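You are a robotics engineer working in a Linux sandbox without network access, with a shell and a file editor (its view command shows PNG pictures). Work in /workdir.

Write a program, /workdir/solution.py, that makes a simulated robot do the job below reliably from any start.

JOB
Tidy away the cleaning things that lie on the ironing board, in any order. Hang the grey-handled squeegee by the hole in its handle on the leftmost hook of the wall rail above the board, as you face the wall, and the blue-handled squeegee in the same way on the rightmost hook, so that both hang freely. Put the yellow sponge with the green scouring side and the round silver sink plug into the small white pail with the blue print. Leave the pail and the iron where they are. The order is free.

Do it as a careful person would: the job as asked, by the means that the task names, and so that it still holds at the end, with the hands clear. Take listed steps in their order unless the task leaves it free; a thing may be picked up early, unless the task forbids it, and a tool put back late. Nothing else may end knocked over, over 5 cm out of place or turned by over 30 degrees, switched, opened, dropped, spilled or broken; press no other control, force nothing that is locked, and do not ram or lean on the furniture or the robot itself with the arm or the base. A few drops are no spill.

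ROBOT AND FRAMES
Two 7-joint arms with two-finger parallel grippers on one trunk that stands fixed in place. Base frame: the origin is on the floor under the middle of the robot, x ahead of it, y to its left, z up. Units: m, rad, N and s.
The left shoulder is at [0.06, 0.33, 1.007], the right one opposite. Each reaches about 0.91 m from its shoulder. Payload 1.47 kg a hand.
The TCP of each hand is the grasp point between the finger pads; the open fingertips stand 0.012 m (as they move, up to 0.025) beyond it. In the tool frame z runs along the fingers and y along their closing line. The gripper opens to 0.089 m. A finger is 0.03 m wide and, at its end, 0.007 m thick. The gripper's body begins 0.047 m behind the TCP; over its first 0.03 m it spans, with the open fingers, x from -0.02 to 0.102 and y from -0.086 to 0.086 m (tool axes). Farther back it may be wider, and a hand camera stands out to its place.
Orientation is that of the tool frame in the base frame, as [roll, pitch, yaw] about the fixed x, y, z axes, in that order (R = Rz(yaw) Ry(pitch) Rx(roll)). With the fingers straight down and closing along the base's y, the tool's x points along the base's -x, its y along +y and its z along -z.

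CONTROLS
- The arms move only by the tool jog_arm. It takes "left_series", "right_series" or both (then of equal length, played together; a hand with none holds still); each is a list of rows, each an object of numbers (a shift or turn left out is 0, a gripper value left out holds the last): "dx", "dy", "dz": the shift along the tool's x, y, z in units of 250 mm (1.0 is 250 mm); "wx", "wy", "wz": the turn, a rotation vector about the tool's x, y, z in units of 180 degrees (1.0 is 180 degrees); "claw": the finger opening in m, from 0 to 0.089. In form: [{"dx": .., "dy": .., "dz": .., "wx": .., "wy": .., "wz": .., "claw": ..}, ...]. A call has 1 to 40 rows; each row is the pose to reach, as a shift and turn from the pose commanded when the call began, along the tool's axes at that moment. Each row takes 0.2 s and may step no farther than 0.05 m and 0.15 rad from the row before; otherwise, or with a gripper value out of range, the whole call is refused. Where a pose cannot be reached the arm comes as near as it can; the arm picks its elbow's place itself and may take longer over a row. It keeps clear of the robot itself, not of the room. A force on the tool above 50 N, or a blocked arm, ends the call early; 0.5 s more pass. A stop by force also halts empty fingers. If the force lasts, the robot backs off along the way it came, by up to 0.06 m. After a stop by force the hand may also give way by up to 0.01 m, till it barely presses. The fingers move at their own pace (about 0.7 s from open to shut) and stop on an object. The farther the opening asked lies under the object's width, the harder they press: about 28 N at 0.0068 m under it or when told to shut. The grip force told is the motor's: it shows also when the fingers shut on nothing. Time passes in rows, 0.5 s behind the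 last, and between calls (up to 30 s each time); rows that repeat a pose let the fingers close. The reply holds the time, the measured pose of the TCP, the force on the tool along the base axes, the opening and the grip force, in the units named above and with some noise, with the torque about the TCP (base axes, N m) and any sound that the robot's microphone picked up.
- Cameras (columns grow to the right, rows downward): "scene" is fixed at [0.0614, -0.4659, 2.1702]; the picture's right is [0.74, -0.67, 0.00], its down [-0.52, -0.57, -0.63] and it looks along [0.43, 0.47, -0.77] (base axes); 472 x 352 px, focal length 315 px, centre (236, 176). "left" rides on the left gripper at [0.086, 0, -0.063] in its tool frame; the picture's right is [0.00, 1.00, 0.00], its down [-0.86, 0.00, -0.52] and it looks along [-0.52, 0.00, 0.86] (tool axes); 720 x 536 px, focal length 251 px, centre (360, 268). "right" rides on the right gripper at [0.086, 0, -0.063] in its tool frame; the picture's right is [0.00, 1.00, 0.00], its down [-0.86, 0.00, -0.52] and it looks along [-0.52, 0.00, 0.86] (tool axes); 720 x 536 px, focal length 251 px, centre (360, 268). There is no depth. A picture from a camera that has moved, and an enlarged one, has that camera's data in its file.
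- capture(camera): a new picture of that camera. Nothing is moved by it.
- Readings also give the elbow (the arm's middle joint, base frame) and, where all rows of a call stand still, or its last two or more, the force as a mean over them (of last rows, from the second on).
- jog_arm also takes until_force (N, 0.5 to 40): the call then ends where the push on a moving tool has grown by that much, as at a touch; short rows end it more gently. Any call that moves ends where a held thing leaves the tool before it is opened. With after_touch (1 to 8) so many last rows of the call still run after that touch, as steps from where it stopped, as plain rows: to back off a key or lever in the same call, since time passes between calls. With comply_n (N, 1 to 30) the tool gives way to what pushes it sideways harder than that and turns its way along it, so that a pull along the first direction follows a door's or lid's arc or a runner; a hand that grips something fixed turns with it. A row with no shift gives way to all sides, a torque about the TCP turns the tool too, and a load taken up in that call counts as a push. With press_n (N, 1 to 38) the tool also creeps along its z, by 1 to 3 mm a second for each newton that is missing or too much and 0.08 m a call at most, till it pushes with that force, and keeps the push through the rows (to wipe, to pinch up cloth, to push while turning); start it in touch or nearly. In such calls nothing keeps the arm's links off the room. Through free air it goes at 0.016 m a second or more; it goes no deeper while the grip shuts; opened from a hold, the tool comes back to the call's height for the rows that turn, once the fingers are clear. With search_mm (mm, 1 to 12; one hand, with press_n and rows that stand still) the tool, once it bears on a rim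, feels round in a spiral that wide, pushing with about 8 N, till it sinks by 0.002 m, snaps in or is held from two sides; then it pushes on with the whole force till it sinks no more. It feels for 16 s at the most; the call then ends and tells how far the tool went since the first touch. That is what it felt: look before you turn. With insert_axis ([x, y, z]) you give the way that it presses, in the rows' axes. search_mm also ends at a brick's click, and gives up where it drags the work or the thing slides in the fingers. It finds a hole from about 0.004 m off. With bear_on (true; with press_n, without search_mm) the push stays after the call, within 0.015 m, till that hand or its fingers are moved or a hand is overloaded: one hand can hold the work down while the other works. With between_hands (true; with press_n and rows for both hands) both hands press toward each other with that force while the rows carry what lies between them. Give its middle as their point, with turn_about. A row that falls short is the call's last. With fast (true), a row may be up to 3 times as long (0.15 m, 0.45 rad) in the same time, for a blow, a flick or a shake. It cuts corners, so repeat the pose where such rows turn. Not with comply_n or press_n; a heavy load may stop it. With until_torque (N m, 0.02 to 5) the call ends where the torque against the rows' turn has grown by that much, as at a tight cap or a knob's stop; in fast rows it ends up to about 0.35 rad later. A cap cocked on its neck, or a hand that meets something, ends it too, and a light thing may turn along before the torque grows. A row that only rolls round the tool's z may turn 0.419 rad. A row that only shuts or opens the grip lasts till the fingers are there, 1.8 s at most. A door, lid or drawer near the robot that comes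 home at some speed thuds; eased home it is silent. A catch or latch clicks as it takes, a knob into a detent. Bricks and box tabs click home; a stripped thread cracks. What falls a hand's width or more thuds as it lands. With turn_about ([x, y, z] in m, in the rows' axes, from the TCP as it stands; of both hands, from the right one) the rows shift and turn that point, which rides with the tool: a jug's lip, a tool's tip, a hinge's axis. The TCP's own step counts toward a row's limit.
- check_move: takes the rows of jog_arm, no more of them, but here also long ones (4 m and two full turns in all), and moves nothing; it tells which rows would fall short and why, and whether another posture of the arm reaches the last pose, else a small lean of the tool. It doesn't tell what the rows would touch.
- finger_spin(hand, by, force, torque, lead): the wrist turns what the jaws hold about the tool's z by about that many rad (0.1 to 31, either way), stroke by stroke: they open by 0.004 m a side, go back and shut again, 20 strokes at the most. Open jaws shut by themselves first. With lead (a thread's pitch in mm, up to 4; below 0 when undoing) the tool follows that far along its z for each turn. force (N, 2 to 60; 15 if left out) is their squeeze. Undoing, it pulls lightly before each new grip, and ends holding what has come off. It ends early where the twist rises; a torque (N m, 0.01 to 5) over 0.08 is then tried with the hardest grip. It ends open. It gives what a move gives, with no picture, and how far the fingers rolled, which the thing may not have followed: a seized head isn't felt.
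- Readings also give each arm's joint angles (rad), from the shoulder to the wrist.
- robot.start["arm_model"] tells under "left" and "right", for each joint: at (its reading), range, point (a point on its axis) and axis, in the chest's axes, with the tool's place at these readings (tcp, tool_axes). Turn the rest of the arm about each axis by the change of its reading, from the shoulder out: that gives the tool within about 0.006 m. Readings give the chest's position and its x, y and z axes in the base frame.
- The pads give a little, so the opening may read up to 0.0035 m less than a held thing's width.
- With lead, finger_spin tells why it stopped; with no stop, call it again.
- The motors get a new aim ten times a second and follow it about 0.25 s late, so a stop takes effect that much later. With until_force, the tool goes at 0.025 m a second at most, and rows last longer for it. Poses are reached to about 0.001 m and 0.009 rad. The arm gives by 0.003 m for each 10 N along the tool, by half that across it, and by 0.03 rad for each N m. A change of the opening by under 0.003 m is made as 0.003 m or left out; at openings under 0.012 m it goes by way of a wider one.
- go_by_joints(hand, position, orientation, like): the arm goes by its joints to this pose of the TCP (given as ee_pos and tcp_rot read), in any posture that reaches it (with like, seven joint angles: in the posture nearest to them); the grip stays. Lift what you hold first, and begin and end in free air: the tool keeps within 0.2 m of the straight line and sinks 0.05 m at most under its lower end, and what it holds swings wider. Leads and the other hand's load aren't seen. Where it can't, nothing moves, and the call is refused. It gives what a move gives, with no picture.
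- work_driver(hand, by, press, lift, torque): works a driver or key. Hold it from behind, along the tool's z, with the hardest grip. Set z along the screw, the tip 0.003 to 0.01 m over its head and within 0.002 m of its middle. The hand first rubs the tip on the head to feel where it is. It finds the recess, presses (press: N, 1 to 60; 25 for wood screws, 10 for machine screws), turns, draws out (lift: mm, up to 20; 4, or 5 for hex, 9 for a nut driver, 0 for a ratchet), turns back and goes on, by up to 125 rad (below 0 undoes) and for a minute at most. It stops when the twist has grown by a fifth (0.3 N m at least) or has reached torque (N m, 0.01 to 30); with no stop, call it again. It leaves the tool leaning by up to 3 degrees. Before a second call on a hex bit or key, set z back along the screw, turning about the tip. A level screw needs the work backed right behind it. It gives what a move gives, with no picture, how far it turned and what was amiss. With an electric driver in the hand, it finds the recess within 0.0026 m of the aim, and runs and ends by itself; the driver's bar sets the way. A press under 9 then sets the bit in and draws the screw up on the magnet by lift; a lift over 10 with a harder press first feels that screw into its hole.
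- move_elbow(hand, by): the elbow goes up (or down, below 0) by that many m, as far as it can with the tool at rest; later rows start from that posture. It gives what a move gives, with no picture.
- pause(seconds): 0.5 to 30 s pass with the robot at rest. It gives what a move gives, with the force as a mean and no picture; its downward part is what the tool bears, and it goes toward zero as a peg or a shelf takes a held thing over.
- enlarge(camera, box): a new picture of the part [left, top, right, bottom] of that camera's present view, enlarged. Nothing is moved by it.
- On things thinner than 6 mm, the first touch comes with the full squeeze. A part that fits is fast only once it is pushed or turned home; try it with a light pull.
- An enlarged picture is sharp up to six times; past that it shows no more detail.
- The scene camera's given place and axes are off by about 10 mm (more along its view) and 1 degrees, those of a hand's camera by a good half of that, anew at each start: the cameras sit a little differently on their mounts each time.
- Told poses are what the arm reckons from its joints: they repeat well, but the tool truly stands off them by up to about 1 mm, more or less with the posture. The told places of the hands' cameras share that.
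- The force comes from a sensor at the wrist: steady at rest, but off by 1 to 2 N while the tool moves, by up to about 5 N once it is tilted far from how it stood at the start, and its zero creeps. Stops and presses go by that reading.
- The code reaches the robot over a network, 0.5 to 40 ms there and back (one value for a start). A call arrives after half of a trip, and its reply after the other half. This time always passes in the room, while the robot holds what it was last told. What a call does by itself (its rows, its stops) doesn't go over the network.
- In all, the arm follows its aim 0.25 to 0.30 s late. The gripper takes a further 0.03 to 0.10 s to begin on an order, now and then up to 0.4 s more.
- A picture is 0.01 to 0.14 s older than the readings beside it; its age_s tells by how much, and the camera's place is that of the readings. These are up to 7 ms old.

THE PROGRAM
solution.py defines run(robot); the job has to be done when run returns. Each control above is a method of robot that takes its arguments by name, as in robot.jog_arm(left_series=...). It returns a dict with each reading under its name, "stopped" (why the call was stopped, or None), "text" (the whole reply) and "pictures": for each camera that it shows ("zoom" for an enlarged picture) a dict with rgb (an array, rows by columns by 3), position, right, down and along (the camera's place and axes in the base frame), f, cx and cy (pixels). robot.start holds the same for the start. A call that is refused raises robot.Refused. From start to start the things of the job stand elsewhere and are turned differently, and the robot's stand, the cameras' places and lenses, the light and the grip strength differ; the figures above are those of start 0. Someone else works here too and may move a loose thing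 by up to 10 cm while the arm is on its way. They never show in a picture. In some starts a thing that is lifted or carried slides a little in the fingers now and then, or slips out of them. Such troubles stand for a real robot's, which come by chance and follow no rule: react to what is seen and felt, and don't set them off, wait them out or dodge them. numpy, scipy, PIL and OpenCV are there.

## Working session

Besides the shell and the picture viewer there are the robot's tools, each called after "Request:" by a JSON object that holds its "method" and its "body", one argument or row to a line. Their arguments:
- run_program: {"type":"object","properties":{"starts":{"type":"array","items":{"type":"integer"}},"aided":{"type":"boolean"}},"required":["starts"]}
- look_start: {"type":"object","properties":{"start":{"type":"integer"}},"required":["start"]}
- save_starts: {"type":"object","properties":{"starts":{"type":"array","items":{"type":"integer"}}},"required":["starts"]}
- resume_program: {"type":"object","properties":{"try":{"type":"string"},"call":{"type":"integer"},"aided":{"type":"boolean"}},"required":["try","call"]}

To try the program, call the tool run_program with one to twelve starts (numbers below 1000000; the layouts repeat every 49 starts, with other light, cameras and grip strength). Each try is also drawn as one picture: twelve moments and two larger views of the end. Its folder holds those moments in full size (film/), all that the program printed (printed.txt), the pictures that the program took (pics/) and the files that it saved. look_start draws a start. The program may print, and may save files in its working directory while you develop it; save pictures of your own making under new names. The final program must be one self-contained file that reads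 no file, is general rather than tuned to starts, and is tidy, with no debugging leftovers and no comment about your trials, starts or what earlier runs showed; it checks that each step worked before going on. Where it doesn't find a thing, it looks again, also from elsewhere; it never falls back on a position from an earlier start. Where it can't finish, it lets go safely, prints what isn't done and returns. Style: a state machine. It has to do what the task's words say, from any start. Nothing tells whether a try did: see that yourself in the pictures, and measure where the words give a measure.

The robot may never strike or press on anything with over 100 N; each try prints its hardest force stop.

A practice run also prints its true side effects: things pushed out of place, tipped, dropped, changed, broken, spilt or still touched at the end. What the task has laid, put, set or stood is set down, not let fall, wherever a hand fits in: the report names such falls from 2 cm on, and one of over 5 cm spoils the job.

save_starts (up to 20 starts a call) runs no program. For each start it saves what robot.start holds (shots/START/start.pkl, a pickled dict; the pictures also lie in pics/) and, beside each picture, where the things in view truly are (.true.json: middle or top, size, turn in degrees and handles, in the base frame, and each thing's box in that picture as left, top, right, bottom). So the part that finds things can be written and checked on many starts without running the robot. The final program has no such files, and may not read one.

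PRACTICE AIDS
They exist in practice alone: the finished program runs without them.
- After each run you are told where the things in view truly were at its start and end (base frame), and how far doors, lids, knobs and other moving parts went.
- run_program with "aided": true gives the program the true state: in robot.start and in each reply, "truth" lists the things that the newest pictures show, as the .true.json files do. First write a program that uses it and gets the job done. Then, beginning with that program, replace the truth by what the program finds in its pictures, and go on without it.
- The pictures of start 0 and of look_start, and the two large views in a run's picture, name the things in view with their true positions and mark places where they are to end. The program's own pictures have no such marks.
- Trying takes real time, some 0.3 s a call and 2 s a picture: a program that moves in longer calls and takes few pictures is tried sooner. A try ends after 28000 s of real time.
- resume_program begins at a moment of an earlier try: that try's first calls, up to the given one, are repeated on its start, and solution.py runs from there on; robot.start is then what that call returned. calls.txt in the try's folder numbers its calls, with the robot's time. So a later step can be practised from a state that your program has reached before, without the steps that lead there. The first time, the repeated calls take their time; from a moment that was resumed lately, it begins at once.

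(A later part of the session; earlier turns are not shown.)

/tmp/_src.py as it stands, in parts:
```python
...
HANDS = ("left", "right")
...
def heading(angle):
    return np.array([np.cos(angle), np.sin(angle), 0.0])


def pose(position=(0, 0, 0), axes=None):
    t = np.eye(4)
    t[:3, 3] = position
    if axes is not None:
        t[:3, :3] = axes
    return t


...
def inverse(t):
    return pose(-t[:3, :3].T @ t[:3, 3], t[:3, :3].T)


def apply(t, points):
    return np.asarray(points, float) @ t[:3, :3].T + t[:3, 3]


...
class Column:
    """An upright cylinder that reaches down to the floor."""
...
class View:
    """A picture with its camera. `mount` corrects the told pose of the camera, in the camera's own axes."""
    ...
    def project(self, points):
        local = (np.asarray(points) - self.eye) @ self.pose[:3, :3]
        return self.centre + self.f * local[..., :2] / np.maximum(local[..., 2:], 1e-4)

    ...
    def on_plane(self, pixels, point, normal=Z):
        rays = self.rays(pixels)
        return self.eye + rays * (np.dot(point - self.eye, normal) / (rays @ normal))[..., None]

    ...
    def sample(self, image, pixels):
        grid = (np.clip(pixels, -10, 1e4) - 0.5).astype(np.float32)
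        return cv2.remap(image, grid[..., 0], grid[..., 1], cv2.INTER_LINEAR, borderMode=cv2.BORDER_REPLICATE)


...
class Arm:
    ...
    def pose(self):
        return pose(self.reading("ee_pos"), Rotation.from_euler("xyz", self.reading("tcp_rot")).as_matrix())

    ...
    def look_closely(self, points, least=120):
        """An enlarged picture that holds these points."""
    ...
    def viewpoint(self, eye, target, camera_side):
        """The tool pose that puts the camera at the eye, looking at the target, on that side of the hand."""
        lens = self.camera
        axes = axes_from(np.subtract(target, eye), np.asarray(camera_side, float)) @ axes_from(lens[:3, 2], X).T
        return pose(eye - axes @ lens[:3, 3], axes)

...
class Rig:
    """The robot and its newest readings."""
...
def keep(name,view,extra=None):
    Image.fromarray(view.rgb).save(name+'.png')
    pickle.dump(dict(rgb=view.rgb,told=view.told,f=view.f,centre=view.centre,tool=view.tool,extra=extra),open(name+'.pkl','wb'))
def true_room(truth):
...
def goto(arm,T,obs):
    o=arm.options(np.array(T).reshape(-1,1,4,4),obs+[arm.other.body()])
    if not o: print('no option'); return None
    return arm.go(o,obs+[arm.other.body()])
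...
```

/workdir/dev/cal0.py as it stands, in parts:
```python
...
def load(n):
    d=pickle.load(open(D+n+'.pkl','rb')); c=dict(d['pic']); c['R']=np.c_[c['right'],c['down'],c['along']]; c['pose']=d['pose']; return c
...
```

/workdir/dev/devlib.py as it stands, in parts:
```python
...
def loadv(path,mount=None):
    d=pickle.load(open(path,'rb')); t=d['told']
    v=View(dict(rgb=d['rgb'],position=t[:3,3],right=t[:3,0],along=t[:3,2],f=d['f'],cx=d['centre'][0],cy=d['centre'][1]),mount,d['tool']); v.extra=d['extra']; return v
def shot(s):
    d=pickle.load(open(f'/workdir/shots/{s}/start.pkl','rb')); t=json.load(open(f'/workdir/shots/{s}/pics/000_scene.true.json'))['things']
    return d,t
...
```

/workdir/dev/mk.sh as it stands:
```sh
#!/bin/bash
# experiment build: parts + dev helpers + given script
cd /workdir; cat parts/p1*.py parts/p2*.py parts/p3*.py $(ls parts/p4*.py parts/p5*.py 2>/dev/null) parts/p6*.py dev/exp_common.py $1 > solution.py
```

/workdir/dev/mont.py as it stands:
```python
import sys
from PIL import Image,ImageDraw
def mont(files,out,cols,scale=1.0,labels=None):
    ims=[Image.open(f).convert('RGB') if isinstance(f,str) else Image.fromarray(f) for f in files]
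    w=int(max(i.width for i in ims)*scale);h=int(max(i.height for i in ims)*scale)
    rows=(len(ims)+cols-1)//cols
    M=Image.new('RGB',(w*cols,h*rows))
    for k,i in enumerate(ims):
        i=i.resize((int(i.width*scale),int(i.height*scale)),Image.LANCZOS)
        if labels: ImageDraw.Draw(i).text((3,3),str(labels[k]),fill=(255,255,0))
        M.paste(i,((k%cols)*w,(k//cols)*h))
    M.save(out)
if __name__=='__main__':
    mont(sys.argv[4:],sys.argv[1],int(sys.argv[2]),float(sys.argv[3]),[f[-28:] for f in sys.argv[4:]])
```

View /workdir/view/a.png

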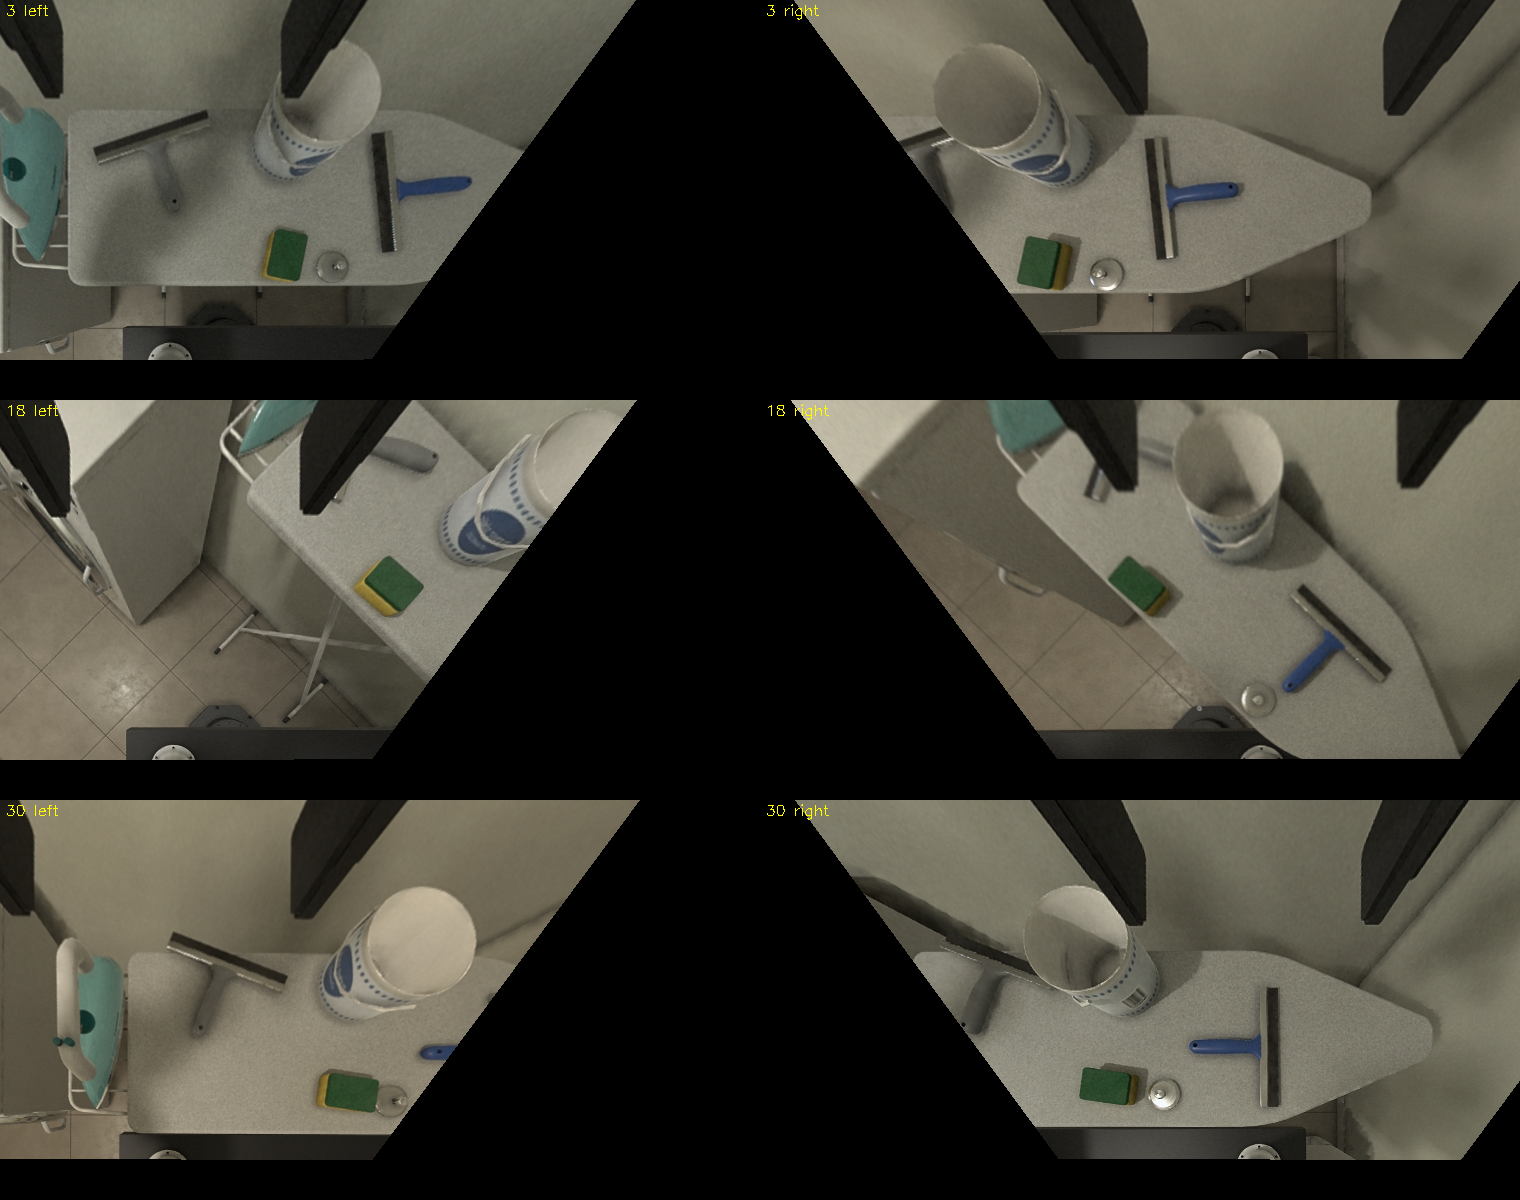

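```bash
cd /workdir && for r in 005_start22 006_start22 006_start39 007_start22 008_start39 009_start39; do echo $r $(ls runs/$r | grep png | tr '\n' ' '); done; cat dev/e1.py dev/cal1.py dev/meas1.py
```

```text
005_start22 arm0.png arm1.png arm2.png film.png gb0.02z.png gb0.06z.png gb0.089z.png gx0.02.png gx0.02z.png gx0.089.png gx0.089z.png gy0.02z.png gy0.06z.png gy0.089z.png
006_start22 film.png
006_start39 film.png hk0.png hk0z.png hk4.png hk4z.png hk5.png hk5z.png hk6.png hk6z.png sq0.png sq0w.png sq0z.png sq1.png sq1w.png sq1z.png sq2.png sq2w.png sq2z.png sq3.png sq3w.png sq3z.png
007_start22 film.png
008_start39 film.png left_cal0.png left_cal1.png left_cal2.png left_cal3.png left_cal4.png left_cal5.png left_fing.png right_cal0.png right_cal1.png right_cal2.png right_cal3.png right_cal4.png right_cal5.png right_cal6.png right_cal7.png right_cal8.png right_fing.png
009_start39 film.png
def run(robot):
    rig=Rig(robot); F,obs,rail,lh,rh=true_room(robot.start['truth']); obs.append(rail)
    for h,mid in(('right',np.array([0.33,-0.42,0.879])),('left',np.array([0.31,0.30,0.879]))):
        a=rig.arms[h]; n=0
        for az,tilt,dist in((180,31,0.25),(180,0,0.2),(90,31,0.22),(90,-5,0.26),(0,31,0.25),(0,0,0.2),(270,31,0.22),(270,-5,0.26),(180,50,0.22)):
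            s=heading(np.radians(az)); t=np.radians(tilt); eye=mid+dist*(np.cos(t)*Z+np.sin(t)*s)
            if goto(a,a.viewpoint(eye,mid,s),obs) is not None:
                keep(f'{h}_cal{n}',a.look(),dict(q=a.q,gap=a.gap)); n+=1
                if n==1: keep(f'{h}_fing',a.look_closely(apply(a.pose,[[0.02,-0.06,0.02],[-0.02,0.06,-0.03]])),dict(gap=a.gap))
        if h=='left':
            tgt=apply(F,[-0.1,0.35,1.36])
            for i,eye in enumerate(([0.2,0.25,1.30],[0.3,0.15,1.45],[0.15,0.40,1.5])):
                if goto(a,[a.viewpoint(np.array(eye),tgt,s) for s in(Z,-Z,Y,-Y)],obs) is not None: keep(f'shelf{i}',a.look())
            tgt=lh+[0.03,0,0.03]
            for i,eye in enumerate(([-0.17,0.09,0.0],[-0.2,-0.12,0.0])):
                if goto(a,[a.viewpoint(lh+eye,tgt,Z)],obs) is not None: keep(f'lhook{i}',a.look_closely(tgt,200))
        a.travel(a.route(a.kin.rest,obs+[a.other.body()]))
from devlib import *
D='runs/008_start39/'
def fit(V,mid,freef=False,x=None):
    x=np.r_[np.zeros(6),0.879,0] if x is None else x
    def setx(x):
        for v in V: v.remount(x[:6]); v.f=251.4*(1+x[7]*freef)
    for S in(25,5):
        setx(x); M=fabric_matches(V,mid,x[6],S)
        def f(x):
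            setx(x); return np.concatenate([(V[a].on_plane(ua,x[6]*Z)-V[b].on_plane(ub,x[6]*Z))[:,:2].ravel()*1000 for a,b,ua,ub in M]+[x[7:]])
        r=least_squares(f,x,loss='cauchy',f_scale=0.5,x_scale=0.01); x=r.x
    print(sum(len(m[2]) for m in M),len(M),(x*1000).round(1),np.median(np.abs(r.fun)).round(2),np.percentile(np.abs(r.fun),90).round(2)); return x
for h,mid in(('right',np.array([0.33,-0.42,0.879])),('left',np.array([0.31,0.30,0.879]))):
    V=[loadv(f) for f in sorted(glob.glob(D+h+'_cal*.pkl'))]; print(h,len(V),[(v.pose[:3,2].round(1).tolist(),v.tool[:3,0].round(1).tolist()) for v in V])
    t=time.time();fit(V,mid);print(time.time()-t);fit(V,mid,True)
    if h=='right':
        for sub in((0,1,2,4),(0,2,4,6),(1,3,5),(0,1,2,3),(0,1,4,5),(0,3,4,7),(1,2,5,6)):
            if max(sub)<len(V): print(sub,end=' ');fit([V[i] for i in sub],mid)
from devlib import *
M=np.array([-5.8,1.1,7.0,-5.1,2.7,10.1])*1e-3
def old(n):
    d=pickle.load(open('runs/006_start39/'+n+'.pkl','rb')); return View(d['pic'],M)
def tri(obs):
    A=np.zeros((3,3));b=np.zeros(3)
    for v,u in obs:
        d=v.rays(np.array(u,float));P=np.eye(3)-np.outer(d,d);A+=P;b+=P@v.eye
    p=np.linalg.solve(A,b); return p,[np.linalg.norm(np.cross(v.rays(np.array(u,float)),p-v.eye)).round(5) for v,u in obs]
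if __name__=='__main__':
    s=1/0.85
    print('hole top',tri([(old('sq0z'),(280+301/3,160+290/3)),(old('sq1z'),(280+287/3,200+323/3)),(old('sq2z'),(349*s,235*s)),(old('sq3z'),(384*s,244*s))]))
    print('tip',tri([(old('hk4z'),(350*s,240.5*s)),(old('hk5z'),(298*s,232*s)),(old('hk6z'),(375*s,230.5*s)),(old('hk0z'),(330*s,236*s))]))
    v=old('sq0z');print(v.eye,v.f)
    ims=[]
    for v,z in((loadv('runs/008_start39/right_cal1.pkl',M),0.891),(old('sq0w'),0.891)):
        g=level_grid([0.24,-0.42],(600,800),0.00025,z); im=np.clip(v.sample(v.rgb,v.project(g))*1.6,0,255).astype(np.uint8)
        im[::40,::4]=(255,0,0);im[::4,::40]=(255,0,0); ims.append(im)
    for n in('sq1w','sq3w'):
        v=old(n); yy,zz=np.meshgrid(-0.42+np.arange(800)*0.00025,0.94-np.arange(400)*0.00025); g=np.stack([np.full_like(yy,0.314),yy,zz],-1)
        im=np.clip(v.sample(v.rgb,v.project(g))*1.6,0,255).astype(np.uint8);im[::40,::4]=(255,0,0);im[::4,::40]=(255,0,0); ims.append(im)
    mont(ims,'view/a.png',2,1)
```

```bash
cd /workdir && cat > dev/e4.py <<'EOF'
def run(robot):
    rig=Rig(robot); F,obs,rail,lh,rh=true_room(robot.start['truth']); obs.append(rail); obs.append(Column([0.415,-0.088],0.09,1.0))
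    a=rig.arms['right']; o=a.other; a.mount=np.array([-5.8,1.1,7.0,-5.1,2.7,10.1])*1e-3; o.mount=np.array([0.3,-2.7,0.5,-3.7,14.4,-18.8])*1e-3
    def shoot(arm,name,tgt,az,tilt,dist,r):
        s=heading(np.radians(az)); t=np.radians(tilt); eye=tgt+dist*(np.cos(t)*Z+np.sin(t)*s)
        if goto(arm,[arm.viewpoint(eye,tgt,k) for k in(s+Z*1.5,-s-Z*1.5,np.cross(s,Z),-np.cross(s,Z))],obs) is not None:
            keep(name,arm.look_closely(tgt+r*np.r_[np.eye(3),-np.eye(3)]))
    plug=np.array([0.26,-0.136,0.89]); pail=np.array([0.415,-0.088,0.94]); sq=np.array([0.315,-0.313,0.89])
    shoot(a,'plug0',plug,-90,0,0.2,0.04); shoot(a,'plug1',plug,-90,70,0.25,0.04); shoot(a,'pail0',pail,-90,0,0.27,0.08); shoot(a,'pail1',pail,-90,70,0.3,0.08)
    shoot(a,'sq0',sq,-90,0,0.25,0.12); shoot(a,'sq1',sq,180,55,0.25,0.09)
    shoot(o,'grey0',np.array([0.407,0.19,0.89]),90,0,0.25,0.12)
EOF
dev/mk.sh dev/e4.py
```

```text
(no output)
```

Request:
{"method": "run_program", "body": {
  "starts": [39],
  "aided": true
}}

```text
start 39: the program crashed; ended at 28 s after 27 calls; force stops 0; side effects: none; picture: runs/019_start39/film.png
truly, at the start (base frame, m): plug middle [0.26, -0.136, 0.893], turned -69.0 degrees; yogurt pail middle [0.415, -0.088, 0.937], turned 4.0 degrees; squeegee middle [0.407, 0.19, 0.892], turned -108.0 degrees; left laundry hook rail hook top [0.59, 0.2, 1.555], turned -90.0 degrees; squeegee middle [0.315, -0.313, 0.892], turned -1.0 degrees; right laundry hook rail hook top [0.59, -0.3, 1.555], turned -90.0 degrees; sponge middle [0.262, -0.022, 0.895], turned 89.0 degrees; iron heat dial middle [0.375, 0.468, 0.939], turned to 0.0 degrees (shut 0.0, open 270.0); pail handle middle [0.418, -0.135, 0.949], turned to -0.0 degrees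 (shut 0.0, open 200.0); iron middle [0.36, 0.468, 0.936], turned 0.0 degrees; wool wash bottle middle [0.406, 0.657, 1.465], turned -117.0 degrees; wool wash bottle middle [0.502, 0.656, 1.465], turned -98.0 degrees
truly, at the end (base frame, m): plug middle [0.26, -0.136, 0.893], turned -69.0 degrees; yogurt pail middle [0.415, -0.088, 0.937], turned 4.0 degrees; squeegee middle [0.407, 0.19, 0.892], turned -108.0 degrees; left laundry hook rail hook top [0.59, 0.2, 1.555], turned -90.0 degrees; squeegee middle [0.315, -0.313, 0.892], turned -1.0 degrees; right laundry hook rail hook top [0.59, -0.3, 1.555], turned -90.0 degrees; sponge middle [0.262, -0.022, 0.895], turned 89.0 degrees; pail handle middle [0.418, -0.135, 0.949], turned to -0.0 degrees (shut 0.0, open 200.0); iron heat dial middle [0.375, 0.468, 0.939], turned to 0.0 degrees (shut 0.0, open 270.0); ironing board middle [0.36, -0.091, 0.439], turned -90.0 degrees; iron middle [0.36, 0.468, 0.936], turned 0.0 degrees; wool wash bottle middle [0.406, 0.657, 1.465], turned -117.0 degrees; wool wash bottle middle [0.502, 0.656, 1.465], turned -98.0 degrees
truly, parts that move: iron heat dial turns from 0 (shut) to 270 (open) degrees: 0 at the start, 0 to 0 on the way, 0 at the end; pail handle turns from 0 (shut) to 200 (open) degrees: -0 at the start, -0 to -0 on the way, -0 at the end
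Traceback (most recent call last):
  File "solution.py", line 584, in run
    shoot(a,'sq0',sq,-90,0,0.25,0.12); shoot(a,'sq1',sq,180,55,0.25,0.09)
                                       ~~~~~^^^^^^^^^^^^^^^^^^^^^^^^^^^^^
  File "solution.py", line 580, in shoot
    if goto(arm,[arm.viewpoint(eye,tgt,k) for k in(s+Z*1.5,-s-Z*1.5,np.cross(s,Z),-np.cross(s,Z))],obs) is not None:
       ~~~~^^^^^^^^^^^^^^^^^^^^^^^^^^^^^^^^^^^^^^^^^^^^^^^^^^^^^^^^^^^^^^^^^^^^^^^^^^^^^^^^^^^^^^^^^^^^
  File "solution.py", line 566, in goto
    return arm.go(o,obs+[arm.other.body()])
           ~~~~~~^^^^^^^^^^^^^^^^^^^^^^^^^^
  File "solution.py", line 532, in go
    raise Trouble(f"the {self.hand} arm finds no free way")
<run_path>.Trouble: the right arm finds no free way
```

```bash
cd /workdir/runs/019_start39 && python3 ../../dev/mont.py /workdir/view/a.png 3 0.7 plug0.png plug1.png sq0.png pail0.png pail1.png; tail -12 calls.txt
```

```text
11 13.3 s go_by_joints
12 14.4 s go_by_joints
13 14.5 s enlarge
14 15.9 s go_by_joints
15 17.2 s go_by_joints
16 17.2 s enlarge
17 19.6 s go_by_joints
18 21.6 s go_by_joints
19 23.6 s go_by_joints
20 25.0 s go_by_joints
21 27.1 s go_by_joints
22 28.4 s go_by_joints
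```

View /workdir/view/a.png

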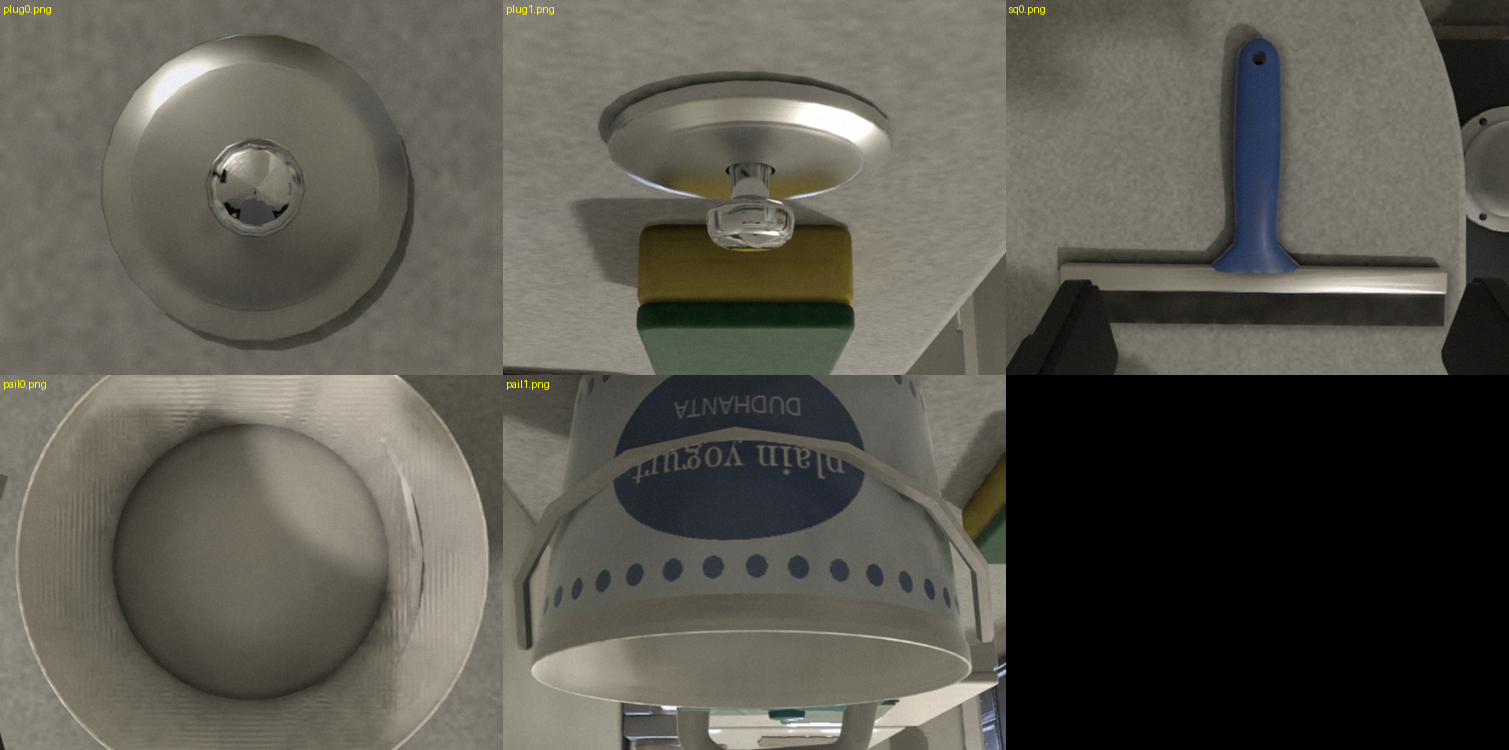

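```bash
cd /workdir && cat > dev/meas2.py <<'EOF'
import sys; sys.path.insert(0,'/workdir/dev')
from devlib import *
M=np.array([-5.8,1.1,7.0,-5.1,2.7,10.1])*1e-3
D='runs/019_start39/'
def grid(im,step):
    im=np.clip(im*1.5,0,255).astype(np.uint8); im[::step,::4]=(255,0,0);im[::4,::step]=(255,0,0); return im
ims=[]
v=loadv(D+'plug1.pkl',M); xx,zz=np.meshgrid(0.22+np.arange(640)*0.000125,0.919-np.arange(400)*0.000125); g=np.stack([xx,np.full_like(xx,-0.136),zz],-1); ims.append(grid(v.sample(v.rgb,v.project(g)),40))
v=loadv(D+'pail1.pkl',M); xx,zz=np.meshgrid(0.315+np.arange(640)*0.0003125,1.004-np.arange(400)*0.0003125); g=np.stack([xx,np.full_like(xx,-0.088),zz],-1); ims.append(grid(v.sample(v.rgb,v.project(g)),32))
v=loadv(D+'pail0.pkl',M)
s=1/0.7
for z,px in((0.994,((17*s,(555-375)*s),(489*s,(555-375)*s))),(0.882,((114*s,(560-375)*s),(388*s,(560-375)*s)))):
    p=v.on_plane(np.array(px),z*Z); print(z,p.mean(0),np.linalg.norm(p[0]-p[1])/2)
v=loadv(D+'plug0.pkl',M)
for z,px in((0.886,((102*s,188*s),(408*s,188*s))),(0.902,((206*s,188*s),(303*s,188*s)))):
    p=v.on_plane(np.array(px),z*Z); print(z,p.mean(0),np.linalg.norm(p[0]-p[1])/2)
v=loadv(D+'sq0.pkl',M); u=heading(np.radians(-91)); S=pose([0.3134,-0.392,0.891],np.c_[u,np.cross(Z,u),Z])
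uu,yy=np.meshgrid(-0.18+np.arange(800)*0.00025,0.04-np.arange(320)*0.00025); ims.append(grid(v.sample(v.rgb,v.project(apply(S,np.stack([uu,yy,0*uu],-1)))),40))
v=View(pickle.load(open('runs/006_start39/sq1w.pkl','rb'))['pic'],M);print(apply(inverse(S),v.eye))
uu,zz=np.meshgrid(-0.18+np.arange(800)*0.00025,0.04-np.arange(320)*0.00025); ims.append(grid(v.sample(v.rgb,v.project(apply(S,np.stack([uu,0*uu,zz],-1)))),40))
mont(ims,'view/a.png',2,1)
EOF
python3 dev/meas2.py
```

```text
0.994 [ 0.4178 -0.0879  0.994 ] 0.08047336644982836
0.882 [ 0.4166 -0.0872  0.882 ] 0.07094999493023195
0.886 [ 0.2604 -0.1364  0.886 ] 0.03317340055138676
0.902 [ 0.2602 -0.1363  0.902 ] 0.009688996102347148
[ 0.004  -0.0963  0.1457]
```

View /workdir/view/a.png

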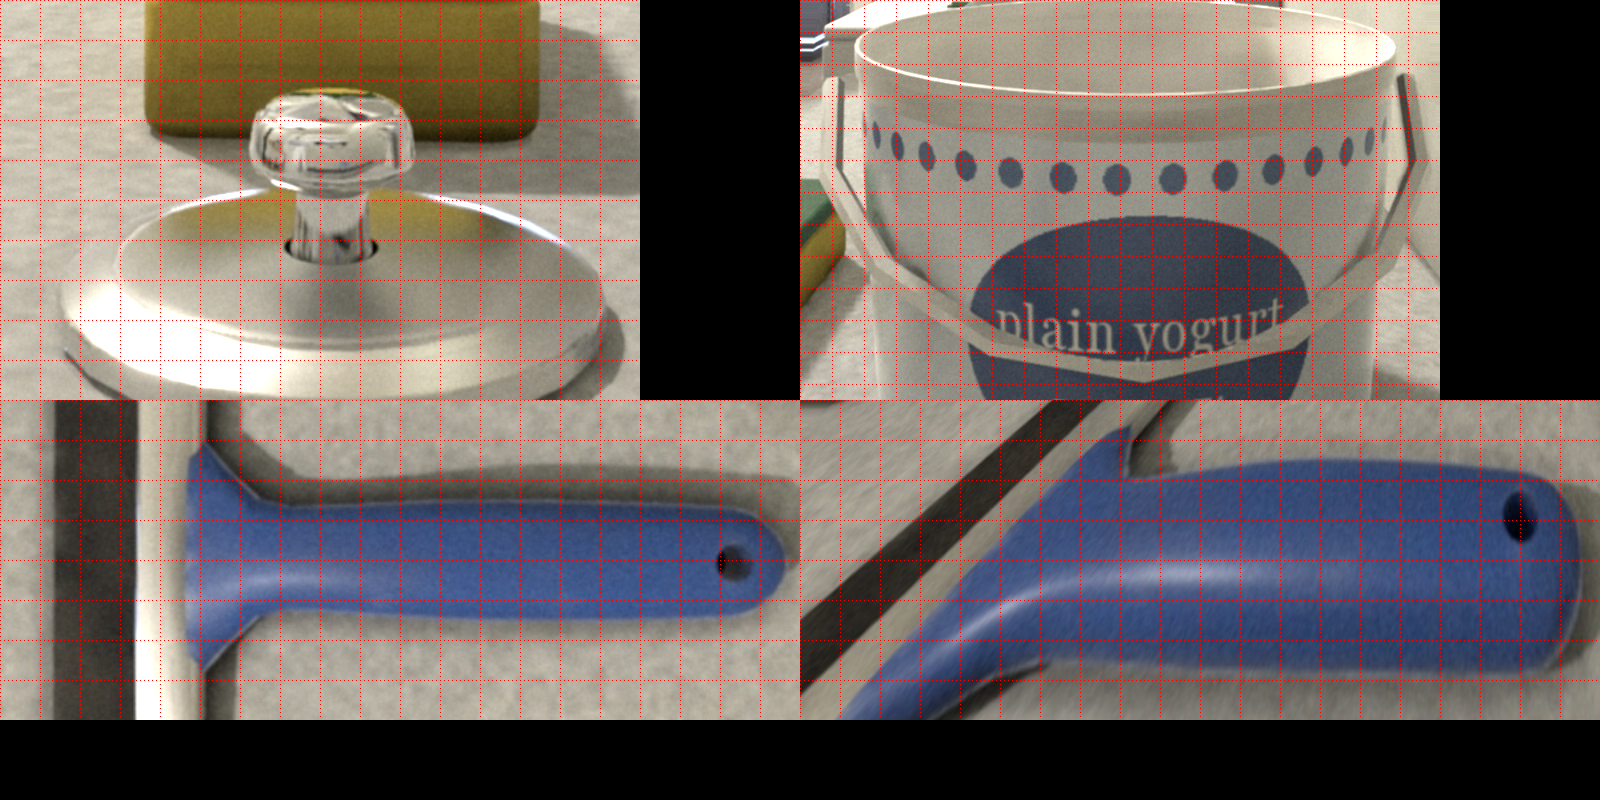

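```bash
cd /workdir && cat > dev/meas3.py <<'EOF'
import sys; sys.path.insert(0,'/workdir/dev')
from devlib import *
M=dict(right=np.array([-5.8,1.1,7.0,-5.1,2.7,10.1])*1e-3,left=np.array([0.3,-2.7,0.5,-3.7,14.4,-18.8])*1e-3)
d,t=shot(39); ims=[]
for h in HANDS:
    v=View(d['pictures'][h],M[h]); xx,yy=np.meshgrid(0.61-np.arange(500)*0.001,0.65-np.arange(1450)*0.001,indexing='ij'); g=np.stack([xx,yy,0*xx+0.875],-1)
    im=np.clip(v.sample(v.rgb,v.project(g))*1.4,0,255).astype(np.uint8); im[::50,::4]=(255,0,0); im[::4,::50]=(255,0,0); ims.append(im)
mont(ims,'view/a.png',1,1)
EOF
python3 dev/meas3.py
```

```text
(no output)
```

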